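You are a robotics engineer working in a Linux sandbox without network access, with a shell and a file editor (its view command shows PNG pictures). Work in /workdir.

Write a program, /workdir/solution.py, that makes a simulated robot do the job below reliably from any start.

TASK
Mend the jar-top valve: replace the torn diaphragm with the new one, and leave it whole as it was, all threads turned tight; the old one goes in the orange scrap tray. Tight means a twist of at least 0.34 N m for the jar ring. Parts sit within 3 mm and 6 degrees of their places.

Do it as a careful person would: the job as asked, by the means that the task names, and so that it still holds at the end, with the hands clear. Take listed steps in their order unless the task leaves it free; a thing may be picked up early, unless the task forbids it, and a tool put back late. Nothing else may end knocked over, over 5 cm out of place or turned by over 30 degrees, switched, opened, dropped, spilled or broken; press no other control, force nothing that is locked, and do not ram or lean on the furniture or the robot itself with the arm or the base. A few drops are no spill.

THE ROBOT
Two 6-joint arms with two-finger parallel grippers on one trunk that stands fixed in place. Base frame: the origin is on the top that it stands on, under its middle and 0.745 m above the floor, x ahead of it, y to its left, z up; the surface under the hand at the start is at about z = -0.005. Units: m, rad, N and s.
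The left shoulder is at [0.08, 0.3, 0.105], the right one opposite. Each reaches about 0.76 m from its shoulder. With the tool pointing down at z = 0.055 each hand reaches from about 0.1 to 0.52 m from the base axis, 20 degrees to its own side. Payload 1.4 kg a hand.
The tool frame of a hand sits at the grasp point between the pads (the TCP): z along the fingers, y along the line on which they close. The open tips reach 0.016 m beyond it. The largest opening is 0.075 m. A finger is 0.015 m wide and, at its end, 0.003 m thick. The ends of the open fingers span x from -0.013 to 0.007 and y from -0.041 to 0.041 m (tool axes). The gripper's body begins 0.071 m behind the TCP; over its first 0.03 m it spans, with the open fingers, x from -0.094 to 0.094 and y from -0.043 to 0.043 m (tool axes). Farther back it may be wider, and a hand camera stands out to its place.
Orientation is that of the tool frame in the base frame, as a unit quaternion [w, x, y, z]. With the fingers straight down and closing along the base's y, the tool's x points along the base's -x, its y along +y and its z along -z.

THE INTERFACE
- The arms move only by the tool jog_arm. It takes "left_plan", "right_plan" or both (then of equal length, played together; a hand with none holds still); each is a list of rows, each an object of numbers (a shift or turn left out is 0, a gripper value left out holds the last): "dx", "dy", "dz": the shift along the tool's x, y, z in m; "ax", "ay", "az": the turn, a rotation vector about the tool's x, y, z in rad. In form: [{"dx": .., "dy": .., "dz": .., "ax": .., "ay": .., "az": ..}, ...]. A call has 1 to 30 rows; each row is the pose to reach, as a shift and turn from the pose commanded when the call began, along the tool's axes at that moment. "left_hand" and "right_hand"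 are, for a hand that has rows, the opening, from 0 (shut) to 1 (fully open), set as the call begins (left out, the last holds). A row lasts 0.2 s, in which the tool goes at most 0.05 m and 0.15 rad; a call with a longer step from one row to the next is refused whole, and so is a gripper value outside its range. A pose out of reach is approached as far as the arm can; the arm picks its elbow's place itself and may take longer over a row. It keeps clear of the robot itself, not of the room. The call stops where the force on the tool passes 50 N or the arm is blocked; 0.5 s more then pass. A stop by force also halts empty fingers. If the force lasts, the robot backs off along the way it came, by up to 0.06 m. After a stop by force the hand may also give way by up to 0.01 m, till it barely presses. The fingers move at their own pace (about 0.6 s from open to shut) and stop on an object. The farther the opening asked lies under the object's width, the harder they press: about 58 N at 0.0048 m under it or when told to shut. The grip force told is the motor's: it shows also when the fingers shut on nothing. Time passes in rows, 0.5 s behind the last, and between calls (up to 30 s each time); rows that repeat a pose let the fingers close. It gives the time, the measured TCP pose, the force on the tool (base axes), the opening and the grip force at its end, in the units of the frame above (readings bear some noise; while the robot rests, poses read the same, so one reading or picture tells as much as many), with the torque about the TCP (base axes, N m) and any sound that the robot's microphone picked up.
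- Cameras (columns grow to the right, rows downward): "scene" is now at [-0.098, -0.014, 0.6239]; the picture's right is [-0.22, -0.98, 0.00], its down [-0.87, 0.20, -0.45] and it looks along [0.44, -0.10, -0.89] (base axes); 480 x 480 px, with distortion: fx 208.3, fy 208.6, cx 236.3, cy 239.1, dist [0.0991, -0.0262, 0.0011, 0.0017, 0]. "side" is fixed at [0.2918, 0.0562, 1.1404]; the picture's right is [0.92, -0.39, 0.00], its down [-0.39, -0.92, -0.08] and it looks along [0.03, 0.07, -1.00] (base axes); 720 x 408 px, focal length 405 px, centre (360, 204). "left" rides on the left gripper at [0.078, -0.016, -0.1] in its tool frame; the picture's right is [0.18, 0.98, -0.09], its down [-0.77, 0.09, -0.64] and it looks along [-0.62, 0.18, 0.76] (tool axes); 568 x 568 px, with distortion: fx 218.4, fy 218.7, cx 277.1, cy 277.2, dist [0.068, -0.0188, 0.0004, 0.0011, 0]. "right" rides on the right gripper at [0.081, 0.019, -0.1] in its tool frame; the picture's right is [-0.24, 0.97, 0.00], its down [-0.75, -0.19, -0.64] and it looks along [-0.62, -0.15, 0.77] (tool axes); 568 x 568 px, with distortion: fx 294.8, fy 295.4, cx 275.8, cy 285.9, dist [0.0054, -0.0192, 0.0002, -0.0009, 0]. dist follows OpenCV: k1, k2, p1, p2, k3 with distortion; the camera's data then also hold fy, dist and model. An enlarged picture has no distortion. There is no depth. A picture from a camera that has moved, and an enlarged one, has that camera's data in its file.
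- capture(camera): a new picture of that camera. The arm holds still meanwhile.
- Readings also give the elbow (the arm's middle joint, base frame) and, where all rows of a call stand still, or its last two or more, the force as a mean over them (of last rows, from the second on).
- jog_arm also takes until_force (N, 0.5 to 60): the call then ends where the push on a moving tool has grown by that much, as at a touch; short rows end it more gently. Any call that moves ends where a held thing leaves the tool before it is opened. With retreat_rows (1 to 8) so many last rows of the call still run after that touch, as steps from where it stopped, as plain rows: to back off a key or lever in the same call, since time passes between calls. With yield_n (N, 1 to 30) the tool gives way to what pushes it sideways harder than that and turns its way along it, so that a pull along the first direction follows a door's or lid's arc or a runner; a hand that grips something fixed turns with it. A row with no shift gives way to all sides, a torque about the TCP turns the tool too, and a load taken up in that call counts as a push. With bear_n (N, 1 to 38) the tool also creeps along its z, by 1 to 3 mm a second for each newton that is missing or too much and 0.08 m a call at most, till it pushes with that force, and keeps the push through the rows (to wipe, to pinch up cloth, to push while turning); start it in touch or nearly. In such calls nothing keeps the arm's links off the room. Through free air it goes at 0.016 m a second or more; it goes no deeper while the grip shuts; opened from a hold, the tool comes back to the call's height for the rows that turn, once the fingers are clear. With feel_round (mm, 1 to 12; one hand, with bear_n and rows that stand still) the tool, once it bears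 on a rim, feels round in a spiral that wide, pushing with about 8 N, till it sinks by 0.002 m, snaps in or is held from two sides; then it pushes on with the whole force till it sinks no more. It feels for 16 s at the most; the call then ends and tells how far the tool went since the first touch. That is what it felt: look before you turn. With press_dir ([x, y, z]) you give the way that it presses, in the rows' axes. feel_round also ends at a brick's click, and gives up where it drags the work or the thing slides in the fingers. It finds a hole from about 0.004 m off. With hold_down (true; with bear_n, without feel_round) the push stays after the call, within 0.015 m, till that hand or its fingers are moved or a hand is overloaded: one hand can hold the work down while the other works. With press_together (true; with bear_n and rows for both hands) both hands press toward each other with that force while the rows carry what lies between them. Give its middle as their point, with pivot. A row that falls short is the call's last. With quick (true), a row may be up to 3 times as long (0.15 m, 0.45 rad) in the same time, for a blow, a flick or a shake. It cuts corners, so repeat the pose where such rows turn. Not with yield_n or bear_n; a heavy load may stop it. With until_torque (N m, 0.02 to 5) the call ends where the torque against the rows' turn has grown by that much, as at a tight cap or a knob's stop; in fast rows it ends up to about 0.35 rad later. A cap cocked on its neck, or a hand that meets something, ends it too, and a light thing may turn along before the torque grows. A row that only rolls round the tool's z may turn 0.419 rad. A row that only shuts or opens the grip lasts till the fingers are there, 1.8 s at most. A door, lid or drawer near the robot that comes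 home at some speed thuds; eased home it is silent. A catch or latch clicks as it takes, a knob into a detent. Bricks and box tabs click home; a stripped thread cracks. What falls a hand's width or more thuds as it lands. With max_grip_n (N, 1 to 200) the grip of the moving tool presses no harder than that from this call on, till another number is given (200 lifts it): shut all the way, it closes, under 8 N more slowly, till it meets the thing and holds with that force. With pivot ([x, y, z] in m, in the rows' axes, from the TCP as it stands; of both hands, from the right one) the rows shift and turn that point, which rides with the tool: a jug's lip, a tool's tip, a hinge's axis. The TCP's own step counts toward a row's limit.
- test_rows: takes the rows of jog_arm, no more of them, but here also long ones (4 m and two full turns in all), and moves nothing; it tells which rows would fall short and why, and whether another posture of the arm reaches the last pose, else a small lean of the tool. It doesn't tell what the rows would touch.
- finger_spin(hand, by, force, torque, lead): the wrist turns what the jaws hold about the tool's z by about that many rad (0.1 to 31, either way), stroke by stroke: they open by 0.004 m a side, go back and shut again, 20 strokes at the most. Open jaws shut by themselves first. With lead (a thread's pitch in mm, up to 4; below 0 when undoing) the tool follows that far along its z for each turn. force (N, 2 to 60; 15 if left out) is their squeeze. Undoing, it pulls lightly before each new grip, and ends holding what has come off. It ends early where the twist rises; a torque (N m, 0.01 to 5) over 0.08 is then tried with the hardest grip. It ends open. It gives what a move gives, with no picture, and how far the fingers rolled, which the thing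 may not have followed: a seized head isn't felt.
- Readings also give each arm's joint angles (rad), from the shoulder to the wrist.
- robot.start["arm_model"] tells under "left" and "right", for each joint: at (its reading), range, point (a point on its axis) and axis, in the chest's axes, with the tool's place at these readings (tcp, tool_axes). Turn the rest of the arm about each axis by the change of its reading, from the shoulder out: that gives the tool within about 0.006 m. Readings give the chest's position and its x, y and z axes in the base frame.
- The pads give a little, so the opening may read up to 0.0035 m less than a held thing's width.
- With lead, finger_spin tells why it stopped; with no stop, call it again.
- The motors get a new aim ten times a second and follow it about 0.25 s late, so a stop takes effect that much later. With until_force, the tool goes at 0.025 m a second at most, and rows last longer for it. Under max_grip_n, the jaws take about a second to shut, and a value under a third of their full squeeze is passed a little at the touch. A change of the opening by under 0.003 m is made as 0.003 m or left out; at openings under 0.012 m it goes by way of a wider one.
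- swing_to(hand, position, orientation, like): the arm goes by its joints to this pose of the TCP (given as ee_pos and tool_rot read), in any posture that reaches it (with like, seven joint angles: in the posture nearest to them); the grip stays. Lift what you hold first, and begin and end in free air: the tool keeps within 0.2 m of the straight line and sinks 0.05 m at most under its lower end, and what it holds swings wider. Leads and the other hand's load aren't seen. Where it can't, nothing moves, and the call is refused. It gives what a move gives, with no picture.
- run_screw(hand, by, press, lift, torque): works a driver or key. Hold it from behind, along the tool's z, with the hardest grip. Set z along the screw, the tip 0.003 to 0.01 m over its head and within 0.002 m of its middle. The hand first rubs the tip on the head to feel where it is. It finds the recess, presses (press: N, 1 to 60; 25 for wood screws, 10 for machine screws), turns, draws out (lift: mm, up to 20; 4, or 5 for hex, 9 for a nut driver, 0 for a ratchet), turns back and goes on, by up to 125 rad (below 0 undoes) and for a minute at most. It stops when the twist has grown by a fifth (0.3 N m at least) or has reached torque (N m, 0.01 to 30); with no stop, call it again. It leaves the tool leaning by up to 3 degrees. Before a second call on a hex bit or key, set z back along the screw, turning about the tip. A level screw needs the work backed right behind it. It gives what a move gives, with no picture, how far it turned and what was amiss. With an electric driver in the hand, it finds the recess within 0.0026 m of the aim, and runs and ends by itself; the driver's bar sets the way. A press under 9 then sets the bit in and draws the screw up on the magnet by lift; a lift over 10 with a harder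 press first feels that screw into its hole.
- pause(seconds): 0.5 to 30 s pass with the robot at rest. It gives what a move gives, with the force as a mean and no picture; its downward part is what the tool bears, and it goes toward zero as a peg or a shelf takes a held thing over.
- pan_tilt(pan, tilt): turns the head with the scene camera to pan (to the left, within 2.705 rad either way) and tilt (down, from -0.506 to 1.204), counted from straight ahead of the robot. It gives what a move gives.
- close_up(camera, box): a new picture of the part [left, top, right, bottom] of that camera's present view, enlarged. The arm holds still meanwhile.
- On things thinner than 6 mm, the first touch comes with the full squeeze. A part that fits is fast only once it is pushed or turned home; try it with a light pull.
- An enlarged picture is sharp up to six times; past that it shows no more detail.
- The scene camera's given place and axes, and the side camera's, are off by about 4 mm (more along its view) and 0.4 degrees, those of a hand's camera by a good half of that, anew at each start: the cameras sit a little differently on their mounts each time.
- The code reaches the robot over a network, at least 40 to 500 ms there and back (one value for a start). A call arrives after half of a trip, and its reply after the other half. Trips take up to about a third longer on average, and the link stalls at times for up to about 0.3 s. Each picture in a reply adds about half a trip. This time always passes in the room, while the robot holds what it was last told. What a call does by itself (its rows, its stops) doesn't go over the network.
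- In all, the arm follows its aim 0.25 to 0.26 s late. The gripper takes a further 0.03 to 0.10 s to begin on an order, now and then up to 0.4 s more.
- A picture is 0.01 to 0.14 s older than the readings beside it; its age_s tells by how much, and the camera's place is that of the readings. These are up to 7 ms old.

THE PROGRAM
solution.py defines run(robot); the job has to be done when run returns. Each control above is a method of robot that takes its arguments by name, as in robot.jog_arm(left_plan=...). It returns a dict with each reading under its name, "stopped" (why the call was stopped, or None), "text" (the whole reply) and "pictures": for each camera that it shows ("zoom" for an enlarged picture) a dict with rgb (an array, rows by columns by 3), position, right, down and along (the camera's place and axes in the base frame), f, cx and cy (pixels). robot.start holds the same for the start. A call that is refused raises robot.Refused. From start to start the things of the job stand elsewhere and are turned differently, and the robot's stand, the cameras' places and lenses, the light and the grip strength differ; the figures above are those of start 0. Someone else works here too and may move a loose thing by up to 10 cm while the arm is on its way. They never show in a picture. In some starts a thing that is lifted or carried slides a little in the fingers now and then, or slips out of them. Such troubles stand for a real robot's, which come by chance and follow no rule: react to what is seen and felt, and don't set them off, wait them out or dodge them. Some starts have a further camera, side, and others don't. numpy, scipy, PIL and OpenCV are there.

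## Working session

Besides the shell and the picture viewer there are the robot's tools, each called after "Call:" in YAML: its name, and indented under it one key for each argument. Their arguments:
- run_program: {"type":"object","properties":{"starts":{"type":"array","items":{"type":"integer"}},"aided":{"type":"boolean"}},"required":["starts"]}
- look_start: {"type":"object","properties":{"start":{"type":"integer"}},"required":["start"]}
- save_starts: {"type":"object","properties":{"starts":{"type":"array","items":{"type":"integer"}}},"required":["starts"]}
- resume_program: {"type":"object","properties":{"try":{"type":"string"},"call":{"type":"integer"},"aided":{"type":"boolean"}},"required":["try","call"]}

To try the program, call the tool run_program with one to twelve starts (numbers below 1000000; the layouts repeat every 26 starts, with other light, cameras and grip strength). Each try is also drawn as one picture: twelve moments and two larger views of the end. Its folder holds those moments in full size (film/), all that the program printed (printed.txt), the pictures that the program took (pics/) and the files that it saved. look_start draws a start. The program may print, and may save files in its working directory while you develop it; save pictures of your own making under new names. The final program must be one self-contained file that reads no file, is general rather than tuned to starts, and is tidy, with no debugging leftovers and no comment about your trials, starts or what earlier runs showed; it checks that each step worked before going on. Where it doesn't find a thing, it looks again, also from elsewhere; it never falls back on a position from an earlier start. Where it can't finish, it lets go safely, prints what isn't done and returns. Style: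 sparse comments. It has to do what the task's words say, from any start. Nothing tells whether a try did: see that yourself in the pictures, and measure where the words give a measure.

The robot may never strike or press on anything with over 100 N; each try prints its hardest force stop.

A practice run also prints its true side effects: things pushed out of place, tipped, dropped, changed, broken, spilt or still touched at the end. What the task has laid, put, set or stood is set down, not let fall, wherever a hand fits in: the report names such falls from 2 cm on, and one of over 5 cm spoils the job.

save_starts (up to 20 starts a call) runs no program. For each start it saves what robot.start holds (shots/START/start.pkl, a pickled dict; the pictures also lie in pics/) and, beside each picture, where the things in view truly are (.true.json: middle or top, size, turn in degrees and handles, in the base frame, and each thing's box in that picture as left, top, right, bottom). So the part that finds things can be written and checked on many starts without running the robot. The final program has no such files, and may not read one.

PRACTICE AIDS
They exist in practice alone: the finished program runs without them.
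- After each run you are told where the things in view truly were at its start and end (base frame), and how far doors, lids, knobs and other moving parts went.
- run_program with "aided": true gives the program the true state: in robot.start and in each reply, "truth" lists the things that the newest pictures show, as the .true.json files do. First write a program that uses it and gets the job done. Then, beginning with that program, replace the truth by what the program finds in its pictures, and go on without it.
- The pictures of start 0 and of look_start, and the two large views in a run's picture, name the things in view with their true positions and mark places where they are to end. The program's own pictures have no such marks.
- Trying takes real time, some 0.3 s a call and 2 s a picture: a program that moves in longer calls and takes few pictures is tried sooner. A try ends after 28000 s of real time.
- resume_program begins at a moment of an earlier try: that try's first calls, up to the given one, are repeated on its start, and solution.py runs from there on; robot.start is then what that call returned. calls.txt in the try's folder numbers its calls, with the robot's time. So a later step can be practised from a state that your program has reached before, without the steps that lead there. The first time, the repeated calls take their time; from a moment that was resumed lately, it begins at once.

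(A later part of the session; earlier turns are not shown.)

```bash
cd /workdir && cat src/a_geom.py src/b_view.py src/c_shapes.py src/e_arm.py
```

```text
"""Replace the diaphragm of a jar-top valve.

The valve is taken apart (ring, bonnet, spring, torn diaphragm) and built up again round the
new diaphragm. The arms' readings are too coarse for that, so each grasp and each insertion is
steered by fitting the known outlines of the parts and of the valve's plate to hand pictures.
"""
from dataclasses import dataclass, replace
from itertools import islice, product

import cv2
import numpy as np
from scipy import ndimage
from scipy.optimize import least_squares
from scipy.spatial import ConvexHull
from scipy.spatial.transform import Rotation

MM = 0.001
UP = np.array([0.0, 0.0, 1.0])
DOWN = np.diag([-1.0, 1.0, -1.0])


class Trouble(Exception):
    """A step did not work."""


# ---------------------------------------------------------------- poses

def rexp(v):
    return cv2.Rodrigues(np.asarray(v, float))[0]


def rlog(R):
    return Rotation.from_matrix(R).as_rotvec()


def rz(angle):
    return rexp([0.0, 0.0, angle])


def unit(v):
    return v / np.maximum(np.linalg.norm(v, axis=-1, keepdims=True), 1e-12)


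def norm(v):
    return np.linalg.norm(v, axis=-1)


def wrap(angle):
    return (angle + np.pi) % (2 * np.pi) - np.pi


def pose(R=np.eye(3), p=(0, 0, 0)):
    T = np.eye(4)
    T[:3, :3], T[:3, 3] = R, p
    return T


def inv(T):
    return pose(T[:3, :3].T, -T[:3, :3].T @ T[:3, 3])


def apply(T, X):
    return np.asarray(X) @ T[:3, :3].T + T[:3, 3]


def moved(T, shift=(0, 0, 0), turn=(0, 0, 0)):
    """T shifted and turned about its own origin, both along the outer frame's axes."""
    return pose(rexp(turn) @ T[:3, :3], T[:3, 3] + shift)


def gap(A, B):
    """The shift and the turn that take A to B."""
    return B[:3, 3] - A[:3, 3], rlog(B[:3, :3] @ A[:3, :3].T)


def between(A, B, step, turn):
    """Poses from after A up to B, no farther apart than step and turn."""
    shift, swivel = gap(A, B)
    count = int(max(norm(shift) / step, norm(swivel) / turn)) + 1
    return [moved(A, shift * i / count, swivel * i / count) for i in range(1, count + 1)]


def about(point, turn):
    """The motion that turns about an axis through point."""
    R = rexp(turn)
    return pose(R, point - R @ point)


def swing(a, b):
    """The least turn that takes the direction a to b."""
    axis = np.cross(a, b)
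    return unit(axis) * np.arctan2(norm(axis), a @ b)


def lean(T):
    return np.arccos(np.clip(T[2, 2], -1, 1))


def tilted(R, tilt):
    """R, turned by the least that makes its z lean by tilt."""
    upright = swing(R[:, 2], UP)
    return rexp(upright - unit(upright) * tilt) @ R


def heading(tool):
    """The yaw of a tool that points down."""
    return np.arctan2(-tool[0, 1], tool[1, 1])


# ---------------------------------------------------------------- pictures

class View:
    """A picture with its lens, the pose T of its camera and the mask of what the robot hides in it."""

    def __init__(self, picture):
        self.rgb = np.asarray(picture["rgb"], np.float32)
        self.height, self.width = self.rgb.shape[:2]
        u, _, vt = np.linalg.svd(np.array([picture[k] for k in ("right", "down", "along")]).T)
        self.T = pose(u @ vt, picture["position"])
        self.f = np.array([picture["f"], picture.get("fy", picture["f"])], float)
        self.c = np.array([picture["cx"], picture["cy"]], float) - 0.5
        self.dist = np.array(picture.get("dist", np.zeros(5)), float)
        self.hidden = np.zeros(self.rgb.shape[:2], bool)

    @property
    def eye(self):
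        return self.T[:3, 3]

    def depth(self, X):
        return (np.asarray(X) - self.eye) @ self.T[:3, 2]

    def project(self, X):
        C = (np.asarray(X) - self.eye) @ self.T[:3, :3]
        x, y = np.moveaxis(C[..., :2] / np.maximum(C[..., 2:], 0.005), -1, 0)
        k1, k2, p1, p2, k3 = self.dist
        r2 = np.minimum(x * x + y * y, 3.0)
        k = 1 + r2 * (k1 + r2 * (k2 + r2 * k3))
        xy = np.stack([x * k + 2 * p1 * x * y + p2 * (r2 + 2 * x * x),
                       y * k + 2 * p2 * x * y + p1 * (r2 + 2 * y * y)], -1)
        return np.clip(xy * self.f + self.c, -1e4, 1e4)

    def rays(self, uv):
        xy = ((np.asarray(uv, float) - self.c) / self.f).reshape(-1, 1, 2)
        xy = cv2.undistortPoints(xy, np.eye(3), self.dist)[:, 0]
        rays = unit(np.c_[xy, np.ones(len(xy))]) @ self.T[:3, :3].T
        return rays.reshape(np.shape(uv)[:-1] + (3,))

    def at_height(self, uv, z):
        rays = self.rays(uv)
        return self.eye + rays * ((z - self.eye[2]) / np.minimum(rays[..., 2:], -0.02))

    def pixels(self):
        return np.dstack(np.meshgrid(np.arange(self.width), np.arange(self.height)))

    def warmth(self, blur=0.8):
        """Red over blue, as a logarithm."""
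        image = cv2.GaussianBlur(self.rgb, (0, 0), blur) + 12
        return np.log(image[..., 0] / image[..., 2])

    def inside(self, uv, margin=2):
        return ((uv >= margin) & (uv <= np.array([self.width, self.height]) - 1 - margin)).all(-1)

    def fill(self, hulls, grow=0):
        """The mask of the convex hulls of these sets of points."""
        mask = np.zeros((self.height, self.width), np.uint8)
        for X in hulls:
            X = X[self.depth(X) > 0.01]
            if len(X) > 2:
                cv2.fillConvexPoly(mask, cv2.convexHull(np.round(self.project(X)).astype(np.int32)), 1)
        return cv2.dilate(mask, disc(grow)) > 0


def disc(radius):
    return cv2.getStructuringElement(cv2.MORPH_ELLIPSE, (2 * int(radius) + 1,) * 2)


def sample(image, uv):
    flat = np.asarray(uv, np.float32).reshape(-1, 2)
    grid = np.resize(flat, (len(flat) // 1024 + 1, 1024, 2))
    out = cv2.remap(np.asarray(image, np.float32), grid, None, cv2.INTER_LINEAR, borderMode=cv2.BORDER_REPLICATE)
    return out.reshape((-1,) + image.shape[2:])[:len(flat)].reshape(np.shape(uv)[:-1] + image.shape[2:])


def edge_strength(view, uv, normal, reach, blur):
    """How strongly the picture shows an edge across each normal, for offsets within +-reach."""
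    image = cv2.GaussianBlur(view.rgb, (0, 0), blur)
    steps = np.arange(-reach - 1, reach + 2)
    along = normal[:, ::-1] * [1, -1]
    spots = (uv[:, None, None] + steps[:, None, None] * normal[:, None, None]
             + np.array([-2.0, 0.0, 2.0])[:, None] * along[:, None, None])
    colour = sample(image, spots)
    across = norm((colour[:, 2:] - colour[:, :-2]).mean(2))
    askew = norm(colour[:, 1:-1, 2] - colour[:, 1:-1, 0]) / 2
    return across, (across - 1.5 * askew) / np.sqrt(colour[:, 1:-1].mean((2, 3)) + 20)


def edge_peaks(view, uv, normal, reach, count=5):
    """Offsets and weights of the strongest edges on each normal."""
    across, strength = edge_strength(view, uv, normal, reach + 1, 0.9)
    a, b, c = across[:, :-2], across[:, 1:-1], across[:, 2:]
    strength = np.where((b >= a) & (b > c), np.maximum(strength[:, 1:-1] - 0.15, 0), 0)
    offset = np.arange(-reach, reach + 1) + np.clip((a - c) / (2 * np.minimum(a - 2 * b + c, -1e-6)), -1, 1)
    best = np.argsort(-strength, 1)[:, :count]
    strength = np.take_along_axis(strength, best, 1)
    return np.take_along_axis(offset, best, 1), strength / (strength + 0.4)


def on_screen(view, X, tangent):
    uv = view.project(X)
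    return uv, unit(view.project(X + 1e-4 * tangent) - uv)[..., ::-1] * [1, -1]


def fit_edges(view, outline, x, spread, reaches):
    """Refine x until outline(x) = (points, tangents, visible) lies on the picture's edges.

    x keeps near zero by about spread. Gives x and the share of the outline that was found.
    """
    x, spread = np.array(x, float), np.asarray(spread, float)
    found = 0.0
    for reach in reaches:
        X, tangent, seen = outline(x, True)
        uv, normal = on_screen(view, X, tangent)
        seen = seen & view.inside(uv, 4) & (sample(view.hidden, uv) < 0.5)
        if seen.sum() < 20:
            return x, 0.0
        uv, normal = uv[seen], normal[seen]
        offset, weight = edge_peaks(view, uv, normal, reach)
        J = np.stack([((view.project(outline(x + d, False)[0][seen]) - uv) * normal).sum(1) * 100
                      for d in np.diag(spread) / 100], 1)
        step = np.zeros(len(x))
        for width in np.geomspace(reach / 2, max(reach / 6, 0.7), 8):
            miss = offset - (J @ step)[:, None]
            w = weight * np.exp(-0.5 * (miss / width) ** 2)
            share = w.max(1)
            aim = (w ** 3 * offset).sum(1) / ((w ** 3).sum(1) + 1e-30)
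            A = J.T * (share * 0.15 / width ** 2)
            step = np.linalg.solve(A @ J + np.eye(len(x)), A @ aim - x / spread)
        x += step * spread
        found = share.sum() / (len(share) + 10)
    return x, found


# ---------------------------------------------------------------- shapes (mm, at nominal size)

class Lathe:
    """A turned solid: its closed profile and its visible rims, both as (radius, height)."""

    def __init__(self, profile, rims=None, frame=np.eye(4)):
        self.profile, self.frame = np.array(profile, float), frame
        self.rims = [(r, z) for r, z in profile if r] if rims is None else rims
        self.radius, self.top = self.profile.max(0)
        self.low = self.profile[:, 1].min() - 2
        solid = np.zeros((int(4 * (self.top - self.low)) + 8, int(4 * self.radius) + 8), np.uint8)
        cv2.fillPoly(solid, [np.round(4 * (self.profile - [0, self.low])).astype(np.int32)], 1)
        self.solid = cv2.erode(solid, disc(2)) > 0

    def outline(self, eye):
        eye = apply(inv(self.frame), eye)
        points, tangents = [], []
        for r, z in self.rims:
            X = circle(r, z, int(20 + 2 * round(r)))
            points.append(X)
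            tangents.append(np.cross(UP, X) / r)
        for (r0, z0), (r1, z1) in zip(self.profile, self.profile[1:]):
            if z1 - z0 > 4 and r0 == r1 > 0:
                z = np.linspace(z0 + 1, z1 - 1, int(np.clip(round(z1 - z0) // 2, 3, 8)))
                for side in (-1, 1):
                    a = np.arctan2(eye[1], eye[0]) + side * np.arccos(min(1, r0 / (norm(eye[:2]) + 1e-9)))
                    points.append([r0 * np.cos(a), r0 * np.sin(a), 0] + z[:, None] * UP)
                    tangents.append(np.tile(UP, (len(z), 1)))
        return apply(self.frame, np.vstack(points)), np.vstack(tangents) @ self.frame[:3, :3].T

    def holds(self, X):
        X = apply(inv(self.frame), X)
        row = np.clip(np.round(4 * (X[..., 2] - self.low)), 0, self.solid.shape[0] - 1)
        column = np.minimum(np.round(4 * np.hypot(X[..., 0], X[..., 1])), self.solid.shape[1] - 1)
        return self.solid[row.astype(int), column.astype(int)]

    def hulls(self):
        return [apply(self.frame, np.vstack([circle(r0, z0), circle(r1, z1)]))
                for (r0, z0), (r1, z1) in zip(self.profile, self.profile[1:]) if z1 > z0]


class Coil:
    """A right-handed coil spring with a flat half turn at each end."""

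    def __init__(self, mean_radius, wire, top, turns):
        self.top, self.radius, self.wire = top, mean_radius + wire, wire
        t = np.linspace(0, turns, 139)
        z = np.interp(t, [0.5, turns - 0.5], [wire, top - wire])
        self.line = np.c_[mean_radius * np.cos(2 * np.pi * t), mean_radius * np.sin(2 * np.pi * t), z]

    def outline(self, eye):
        return self.line, unit(np.gradient(self.line, axis=0))

    def holds(self, X):
        return np.zeros(X.shape[:-1], bool)

    def hulls(self):
        return [np.vstack([circle(self.radius, 0), circle(self.radius, self.top)])]


class Fixture:
    """The valve's body and pipes on their plate; the origin is on the bench, under the valve's axis."""

    top, radius, thickness = 61.5, 100.0, 7.15

    def __init__(self):
        self.corners = rectangle(-101.0, 100.3, -45.0, 45.2, self.thickness)
        label = rectangle(-61.15, 60.45, -42.15, -29.7, self.thickness)
        lines = [np.linspace(a, b, int(norm(b - a) / pitch) + 4)[1:-1]
                 for loop, pitch in ((self.corners, 3), (label, 5)) for a, b in zip(loop, np.roll(loop, -1, 0))]
        self.lines = np.vstack(lines), np.vstack([unit(np.gradient(X, axis=0)) for X in lines])
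        pipe = [(0, 20), (12.9, 20), (12.9, 41.2), (18, 41.2), (17.9, 58), (12.9, 58), (12.9, 70.8),
                (14.5, 70.8), (14.5, 82.8), (12.9, 82.8), (12.9, 90.8), (0, 90.8)]
        self.solids = [Lathe(pipe, [pipe[7], pipe[8], pipe[10]], pose(rexp([0, way, 0]), [-0.35, 0.1, 27.75]))
                       for way in (-np.pi / 2, np.pi / 2)]
        self.solids.append(Lathe([(0, 7), (25, 7), (25.5, self.top), (23.5, self.top), (23.5, 53), (18, 53),
                                  (18, 45), (0, 45)], []))

    def outline(self, eye):
        return [np.vstack(rows) for rows in zip(self.lines, *(s.outline(eye) for s in self.solids[:2]))]

    def holds(self, X):
        return np.any([s.holds(X) for s in self.solids], 0)

    def hulls(self):
        plate = np.vstack([self.corners, self.corners * [1, 1, 0]])
        return [plate] + [np.vstack(s.hulls()) for s in self.solids]


def rectangle(x0, x1, y0, y1, z):
    return np.array([[x0, y0, z], [x1, y0, z], [x1, y1, z], [x0, y1, z]], float)


def circle(r, z, count=24):
    a = np.linspace(0, 2 * np.pi, count, endpoint=False)
    return np.c_[r * np.cos(a), r * np.sin(a), np.full(count, z)]


class Thing:
    """A shape at the pose T; scale is metres per nominal millimetre."""

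    def __init__(self, shape, T, scale):
        self.shape, self.T, self.scale = shape, T, scale

    def at(self, T):
        return Thing(self.shape, T, self.scale)

    def world(self, X):
        return apply(self.T, np.asarray(X) * self.scale)

    def local(self, X):
        return apply(inv(self.T), X) / self.scale

    def point(self, height):
        return self.world(height * UP)

    @property
    def middle(self):
        return self.point(self.shape.top / 2)

    @property
    def size(self):
        """The radius of a ball round the middle that holds it."""
        return np.hypot(self.shape.radius, self.shape.top / 2) * self.scale

    def nudged(self, x):
        """Shifted by x[:3], then tilted by x[3:5] and spun by x[5] about its own middle and axes."""
        R = self.T[:3, :3] @ rexp([x[3], x[4], 0]) @ rz(x[5])
        return self.at(pose(R, self.middle + x[:3] - R[:, 2] * self.shape.top / 2 * self.scale))

    def hulls(self):
        return [self.world(X) for X in self.shape.hulls()]

    def hides(self, X, eye):
        X, eye = self.local(X), self.local(eye)
        way = np.r_[0.7:8:0.7, 8:130:2.0]
        return self.shape.holds(X[:, None] + unit(eye - X)[:, None] * way[:, None]).any(1)

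    def outline(self, eye, others=None):
        """Points and tangents of the edges; with others (things in the way), also which are visible."""
        X, tangent = self.shape.outline(self.local(eye))
        X = self.world(X)
        seen = None if others is None else ~np.any([t.hides(X, eye) for t in (self, *others)], 0)
        return X, tangent @ self.T[:3, :3].T, seen


@dataclass(eq=False)
class Part:
    """A part of the valve and how it is handled; lengths are nominal millimetres, tilts degrees."""

    name: str
    shape: object
    seat: float         # the height of its underside when it is in its place,
    gate: float         # where it meets what guides it,
    clear: float        # and where it is free of all below it
    grips: tuple        # (height, width) where it is held; the last is for when it lies upside down
    force: float
    rests: tuple        # the tilts at which it can lie
    frees: tuple        # the tilts at which it may be let go
    enough: float = 0.2  # the least fit that counts as seeing it
    play: float = 0.5   # how closely it is lined up

    def grip(self, thing):
        return self.grips[-1 if lean(thing.T) > 1.2 else 0]


FIXTURE = Fixture()
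RING = Part("jar ring",
            Lathe([(26, 0), (29, 0), (29, 17.3), (26.4, 20.3), (18.65, 20.3), (18.65, 15.8), (26, 15.8)]),
            seat=49.5, gate=63, clear=111, grips=((13.5, 58.3),), force=55, rests=(0, 90, 180), frees=(0, 20, 40, 90))
BONNET = Part("bonnet",
              Lathe([(0, 0), (22.2, 0), (22.2, 9), (17.65, 9), (17.65, 20), (15.1, 25.1), (12.1, 25.1), (12.4, 32),
                     (12.4, 46.35), (12.1, 52.4), (10, 54.5), (0, 54.5)]),
              seat=56.2, gate=62, clear=77, grips=((39, 24.3),), force=35, rests=(0, 103), frees=(0, 12, 24, 103))
SPRING = Part("spring", Coil(8.45, 0.8, 20, 6),
              seat=56.2, gate=71, clear=71, grips=((12, 18.3),), force=15, rests=(0, 90), frees=(0, 12, 90),
              enough=0.33, play=1.0)
TORN = Part("torn diaphragm",
            Lathe([(0, 0), (12.2, 0), (12.2, 6), (22, 6), (22, 8.3), (6.55, 8.3), (6.55, 21.6), (5.1, 23.1),
                   (0, 23.1)]),
            seat=47.7, gate=56, clear=62, grips=((17.5, 13), (7, 44)), force=25, rests=(0, 139, 180),
            frees=(0, 30, 60, 139))
NEW = replace(TORN, name="new diaphragm")


# ---------------------------------------------------------------- the arms

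# A finger's edge as its camera sees it, with y counted from the pad.
FINGER = MM * np.array([[-53.7, 0, -55], [-19.2, 0, -0.9], [-4.4, 0, 15.8], [6.6, 0, 15.7], [6.6, 2.85, 15.7],
                        [6.5, 6, -2], [9, 19.8, -48]])
FINGER_ROOT = MM * rectangle(-75, 10, 0, 26, -62)
PALM = MM * np.vstack([rectangle(-94, 14, -50, 50, z) for z in (-60, -100)])
PAD = MM * np.array([0.0, 0.0, 9.0])
# Balls (x, y, z, radius) that stand for a finger and for the rest of the hand.
FINGER_BALLS = MM * np.array([[5, 1.5, 14.3, 2], [-3, 1.5, 14.3, 2], [4, 3, -2, 4], [-16, 3, -2, 4], [1, 7, -25, 9],
                              [-29, 7, -25, 9], [-2, 11, -53, 16], [-42, 11, -53, 16], [-76, 11, -68, 17]])
HAND_BALLS = MM * np.array([[x, y, -90, 26] for x in (-10, -45, -75) for y in (-25, 25)]
                           + [[-44, 0, -135, 36], [-44, 0, -175, 40]])
# The give of each joint, in rad per metre of the hand's lever about it.
SAG = np.array([0, 0.039, 0.02, 0.08, 0, 0])
BIAS_LIMIT = np.array([0.012] * 3 + [0.08] * 3)
OPEN = 0.075


def angle_about(axis, a, b):
    return np.arctan2(np.linalg.det([axis, a, b]), a @ b - (a @ axis) * (b @ axis))


class Chain:
    """An arm's kinematics: a turntable, three parallel hinges and two wrist axes that cross."""

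    def __init__(self, model, chest):
        used = norm(np.array(model["axis"])) > 0.5
        self.axes = unit(np.array(model["axis"])[used]) @ chest[:3, :3].T
        self.points = apply(chest, np.array(model["point"])[used])
        self.limits = np.array(model["range"])[used] - np.array(model["at"])[used, None]
        self.home = chest @ pose(Rotation.from_matrix(np.array(model["tool_axes"]).T).as_matrix(), model["tcp"])
        self.wrist = self.points[5] + self.axes[5] * ((self.points[4] - self.points[5]) @ self.axes[5])

    def joint(self, i, angle):
        R = rexp(self.axes[i] * angle)
        return pose(R, self.points[i] - R @ self.points[i])

    def links(self, q):
        links = [np.eye(4)]
        for i, angle in enumerate(q):
            links.append(links[-1] @ self.joint(i, angle))
        return links[1:]

    def tool(self, q):
        return self.links(q)[-1] @ self.home

    def solve(self, T):
        a, p = self.axes, self.points
        M = T @ inv(self.home)
        turn = angle_about(a[0], self.wrist - p[0], apply(M, self.wrist) - p[0])
        M = self.joint(0, -turn) @ M
        pitch = angle_about(a[1], a[5], M[:3, :3] @ a[5])
        hinges = rexp(a[1] * pitch)
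        R = hinges.T @ M[:3, :3]
        yaw = angle_about(a[4], a[5], R @ a[5])
        roll = angle_about(a[5], a[4], rexp(-a[4] * yaw) @ R @ a[4])
        reach = apply(M, self.wrist) + hinges @ (p[3] - self.wrist) - p[1]
        upper, fore = p[2] - p[1], p[3] - p[2]
        bend = (reach @ reach - upper @ upper - fore @ fore) / (2 * norm(upper) * norm(fore))
        elbow = np.arccos(np.clip(bend, -1, 1)) - angle_about(a[1], upper, fore)
        shoulder = angle_about(a[1], upper + rexp(a[1] * elbow) @ fore, reach)
        return np.array([turn, shoulder, elbow, wrap(pitch - shoulder - elbow), yaw, roll])

    def room(self, q):
        """How far the joints are from their limits, and the elbow from being stretched out."""
        return min((q - self.limits[:, 0] - [0, 0, 0.25, 0, 0, 0]).min(), (self.limits[:, 1] - q).min())

    def sag(self, q):
        links = self.links(q)
        hand = apply(links[-1] @ self.home, HAND_BALLS[:, :3].mean(0))
        return SAG * [np.linalg.det([L[:3, :3] @ a, hand - apply(L, p), -UP])
                      for L, a, p in zip(links, self.axes, self.points)]


class Link:
    """The robot's calls and its newest readings."""

    def __init__(self, robot):
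        self.robot, self.now = robot, dict(robot.start)
        self.lenses = {name: View(picture) for name, picture in robot.start["pictures"].items()}

    def call(self, name, **arguments):
        try:
            reply = getattr(self.robot, name)(**arguments)
        except self.robot.Refused as refusal:
            raise Trouble(f"{name} was refused: {refusal}") from None
        self.now.update(reply)
        return reply

    def capture(self, camera):
        picture = self.call("capture", camera=camera)["pictures"][camera]
        self.lenses[camera] = View(picture)
        return View(picture)

    def close_up(self, camera, point, radius):
        lens = self.lenses[camera]
        half = lens.f[0] * radius * norm(point - lens.eye) / max(lens.depth(point), 0.03) ** 2
        half = int(np.clip(half, lens.width / 13, lens.width / 2 - 1))
        u, v = np.clip(lens.project(point), half, [lens.width - half, lens.height - half])
        box = [int(u) - half, int(v) - half, int(u) + half, int(v) + half]
        return View(self.call("close_up", camera=camera, box=box)["pictures"]["zoom"])


class Arm:
    """One arm, moved in true poses: its readings are corrected by joint offsets and a shift."""

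    def __init__(self, link, side):
        self.link, self.side = link, side
        chest = pose(np.array(link.now["chest axes"]).T, link.now["chest position"])
        self.chain = Chain(link.now["arm_model"][side], chest)
        self.base = self.chain.points[0] * [1, 1, 0]
        self.mount = inv(self.reading) @ link.lenses[side].T
        self.errors, self.calibrated = np.zeros(9), False
        self.resync()

    def read(self, name):
        return self.link.now[f"{self.side}_{name}"]

    @property
    def reading(self):
        w, x, y, z = self.read("tool_rot")
        return pose(Rotation.from_quat([x, y, z, w]).as_matrix(), self.read("ee_pos"))

    @property
    def tool(self):
        return self.true(self.reading, self.errors)

    @property
    def width(self):
        return self.read("grip_width")

    def true(self, reading, errors):
        q = self.chain.solve(reading)
        change = self.chain.tool(q + errors[:6] + self.chain.sag(q)) @ inv(self.chain.tool(q))
        return moved(change @ reading, errors[6:])

    def correct(self, errors):
        self.aim, self.errors = self.true(self.as_read(self.aim), errors), errors

    def joints(self, T):
        q = self.chain.solve(moved(T, -self.errors[6:]))
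        return q, q - self.errors[:6] - self.chain.sag(q - self.errors[:6])

    def as_read(self, T):
        true, read = self.joints(T)
        return self.chain.tool(read) @ inv(self.chain.tool(true)) @ moved(T, -self.errors[6:])

    def reaches(self, T, margin=0.02):
        return self.chain.room(self.chain.solve(moved(T, -self.errors[6:])) - self.errors[:6]) > margin

    def azimuth(self, point):
        return np.arctan2(point[1] - self.base[1], point[0] - self.base[0])

    def eased(self, T, pivot=PAD, most=0.5):
        """T, leaning outward about a point of the tool by as little as the arm needs to get there."""
        point = apply(T, pivot)
        axis = unit(np.cross(point - self.base, UP))
        for angle in np.arange(0, most, 0.03):
            leaning = about(point, axis * angle) @ T
            if self.reaches(leaning):
                return leaning
        return T

    def balls(self, T, width):
        """Balls (x, y, z, radius) that cover the hand at T, the wrist and the forearm."""
        fingers = [(FINGER_BALLS + [0, width / 2, 0, 0]) * [1, side, 1, 1] for side in (-1, 1)]
        balls = np.vstack([*fingers, HAND_BALLS, np.r_[self.mount[:3, 3], 0.024]])
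        balls[:, :3] = apply(T, balls[:, :3])
        links = self.chain.links(self.chain.solve(moved(T, -self.errors[6:])))
        elbow, hinge, motor = (apply(links[i], self.chain.points[i]) + self.errors[6:] for i in (2, 3, 4))
        arm = np.vstack([np.linspace(elbow, hinge, 4), motor])
        return np.vstack([balls, np.c_[arm, np.full(len(arm), 0.05)]])

    def hulls(self):
        """The hulls of the hand, the forearm and the upper arm as they stand."""
        balls = self.balls(self.tool, self.width)
        groups = balls[:-5], balls[-5:], np.vstack([balls[-5], np.r_[self.chain.points[1], 0.05]])
        spokes = np.vstack([circle(1, 0, 8), UP, -UP])
        return [(group[:, None, :3] + group[:, None, 3:] * spokes).reshape(-1, 3) for group in groups]

    def fingers(self, tool):
        """The hulls of what the camera sees of its own hand."""
        finger = np.vstack([FINGER, FINGER_ROOT]) + [0, self.width / 2, 0]
        return [apply(tool, X) for X in (finger, finger * [1, -1, 1], PALM)]

    def resync(self):
        """After a stop, the robot commands the pose that it read; the hand then hangs a little lower."""
        reading = self.reading
        self.bias = np.r_[0, 0, 0, 0.022 * unit(np.cross(reading[:3, 3] - self.base, UP))]
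        self.command, self.aim = moved(reading, self.bias[:3], self.bias[3:]), self.tool

    def follow(self, poses, width=None, **options):
        """Play one row for each pose. Tells why the robot stopped early, if it did."""
        poses = [T for A, B in zip([self.aim] + poses, poses) for T in between(A, B, 0.035, 0.135)]
        for first in range(0, len(poses), 30):
            some = poses[first:first + 30]
            commands = [moved(self.as_read(T), self.bias[:3], self.bias[3:]) for T in some]
            rows = [dict(zip(("dx", "dy", "dz", "ax", "ay", "az"), map(float, np.r_[S[:3, 3], rlog(S[:3, :3])])))
                    for S in inv(self.command) @ commands]
            if width is not None:
                options[f"{self.side}_hand"] = float(np.clip(width / OPEN, 0, 1))
            reply = self.link.call("jog_arm", **{f"{self.side}_plan": rows}, **options)
            self.command, self.aim = commands[-1], some[-1]
            if reply["stopped"] or "out of reach" in reply["text"]:
                self.resync()
            if reply["stopped"] or norm(gap(self.aim, some[-1])[0]) > 0.02:
                return reply["stopped"] or f"the {self.side} arm fell short"
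        return None

    def go(self, poses, **options):
        stopped = self.follow(poses, **options)
        if stopped:
            raise Trouble(stopped)

    def move(self, goal, step=0.008, turn=0.08, **options):
        self.go(between(self.aim, goal, step, turn), **options)

    def settle(self, goal, within=0.0005, step=0.008, **options):
        """Move to goal through free air, and make up for what the soft joints fall short by."""
        self.move(goal, step, **options)
        for _ in range(4):
            shift, turn = gap(self.tool, goal)
            if norm(shift * [1, 1, 0.3]) < within and norm(turn) < 20 * within:
                break
            self.bias = np.clip(self.bias + np.r_[shift * [1, 1, 0.6], 0.7 * turn], -BIAS_LIMIT, BIAS_LIMIT)
            self.move(goal)

    def grip(self, force):
        self.go([self.aim] * 6, width=0, max_grip_n=force)

    def open(self, width):
        self.follow([self.aim] * 4, width=width)

    def look(self, point=None, radius=None):
        """A picture, enlarged round point if that is given; its mask hidden covers the hand."""
        tool = self.tool
        self.link.lenses[self.side].T = tool @ self.mount
        view = self.link.capture(self.side) if point is None else self.link.close_up(self.side, point, radius)
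        view.T = tool @ self.mount
        view.hidden = view.fill(self.fingers(tool), 2 + view.f[0] / 300)
        return view

    def find_mount(self):
        """Tell from the fingers' edges where the camera really sits on the hand."""
        view, tool = self.look(apply(self.tool, PAD), 0.056), self.tool
        view.hidden[:] = False
        edge = np.vstack([np.linspace(a, b, 22)[1:-1] for a, b in zip(FINGER, FINGER[1:])]) + [0, self.width / 2, 0]
        way = np.repeat(unit(np.diff(FINGER, axis=0)), 20, 0)
        edge, way = (np.vstack([X, X * [1, -1, 1]]) for X in (edge, way))
        shift, found = fit_edges(view, lambda x, _: (apply(tool, edge + x), way @ tool[:3, :3].T, True),
                                 np.zeros(3), [0.0025] * 3, (30, 15, 8, 4, 3))
        if found > 0.3:
            self.mount = moved(self.mount, -shift)
        return found > 0.3
```

```bash
cd /workdir && cat src/g_plan.py
```

```text
# ---------------------------------------------------------------- choosing poses and ways

HEADINGS = np.radians(np.arange(0, 360, 15))
# The robot keeps clear of its mast by the poses that it reads, not by the true ones.
KEEP_OUT = Obstacles(mast(0.055, 0.034))


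def pointing(point, R):
    """The tool's pose with these axes that has the middle of the pads at point."""
    return pose(R, point - R @ PAD)


class Planner:
    """Judges poses of one arm, opened to width, among obstacles. load is a thing in the tool's frame."""

    def __init__(self, bench, arm, width, but=(), load=None):
        self.arm, self.width, self.obstacles = arm, width, bench.obstacles([arm, *but])
        self.load = np.zeros((0, 3)) if load is None else np.vstack(load.hulls())[::2]

    def room(self, T):
        """How far hand and load keep from the obstacles, and from the bench."""
        balls = np.vstack([self.arm.balls(T, self.width), np.c_[apply(T, self.load), np.zeros(len(self.load))]])
        room = self.obstacles.room(balls)
        if norm(T[:2, 3]) < 0.25:
            read = self.arm.as_read(T)
            room = min(room, KEEP_OUT.room(self.arm.balls(read, self.width)))
        return room, (balls[:, 2] - balls[:, 3]).min() - BENCH

    def cost(self, T):
        """Low for an easy posture with room round it, infinite where the hand cannot come down to T."""
        above = moved(T, 0.012 * UP)
        if not (self.arm.reaches(T, 0.03) and self.arm.reaches(above, 0.03)):
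            return np.inf
        room, height = self.room(T)
        room = min(room, self.room(moved(T, 0.04 * UP))[0])
        if room < 0 or height < 0:
            return np.inf
        q = self.arm.joints(above)[1]
        strains = [0.03 - room, 0.2 - self.arm.chain.room(q), norm((T[:3, 3] - self.arm.base)[:2]) - 0.42]
        return 0.3 * q[5] ** 2 + np.maximum(strains, 0) @ [60, 6, 40]

    def ranked(self, poses, extra=lambda T: 0):
        costs = [(self.cost(T) + extra(T), T) for T in poses]
        return sorted((pair for pair in costs if np.isfinite(pair[0])), key=lambda pair: pair[0])

    def polar(self, T):
        azimuth = self.arm.azimuth(T[:3, 3])
        return np.r_[norm((T[:3, 3] - self.arm.base)[:2]), azimuth, rlog(rz(-azimuth) @ T[:3, :3] @ DOWN)]

    def unpolar(self, c, z):
        return pose(rz(c[1]) @ rexp(c[2:]) @ DOWN, self.arm.base + rz(c[1]) @ [c[0], 0, z])

    def lowest(self, c, floor, margin):
        """The lowest height at which the hand can pass with these polar coordinates."""
        z = floor - self.room(self.unpolar(c, 0))[1]
        while z < 0.24:
            T = self.arm.eased(self.unpolar(c, z))
            room = self.room(T)[0]
            if room > margin:
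                return z if self.arm.reaches(T, 0) else np.inf
            z += max(margin - room, 0.008)
        return np.inf

    def route(self, goal, floor):
        """Poses from the arm's aim to goal that keep floor above the bench and rise over what is in the way."""
        start = self.arm.aim
        a, b = self.polar(start), self.polar(goal)
        detours = [np.r_[radius, p[1], q[2:]] for radius in (a[0], b[0], 0.165) for p in (a, b) for q in (a, b)]
        for margin, via in product((0.008, 0.0, -0.008), [(a + b) / 2] + detours):
            legs = [np.linspace(p, q, int(norm((q - p) * [60, 22, 8, 8, 8])) + 2) for p, q in ((a, via), (via, b))]
            way = np.vstack([legs[0][:-1], legs[1]])
            heights = []
            for c in way:
                heights.append(self.lowest(c, floor, margin))
                if heights[-1] == np.inf:
                    break
            else:
                heights[0], heights[-1] = max(heights[0], start[2, 3]), max(heights[-1], goal[2, 3])
                apart = abs(np.subtract.outer(*[np.arange(len(way))] * 2))
                heights = (heights - 0.015 * np.maximum(apart - 2, 0)).max(1)
                corners = [start] + [self.unpolar(c, z) for c, z in zip(way, heights)] + [goal]
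                poses = []
                for i, (A, B) in enumerate(zip(corners, corners[1:])):
                    poses += between(A, B, 0.02, 0.13) + [B] * 2 * (i in (0, len(way) - 1))
                return [self.arm.eased(T) for T in poses]
        raise Trouble(f"there is no free way for the {self.arm.side} arm")
```

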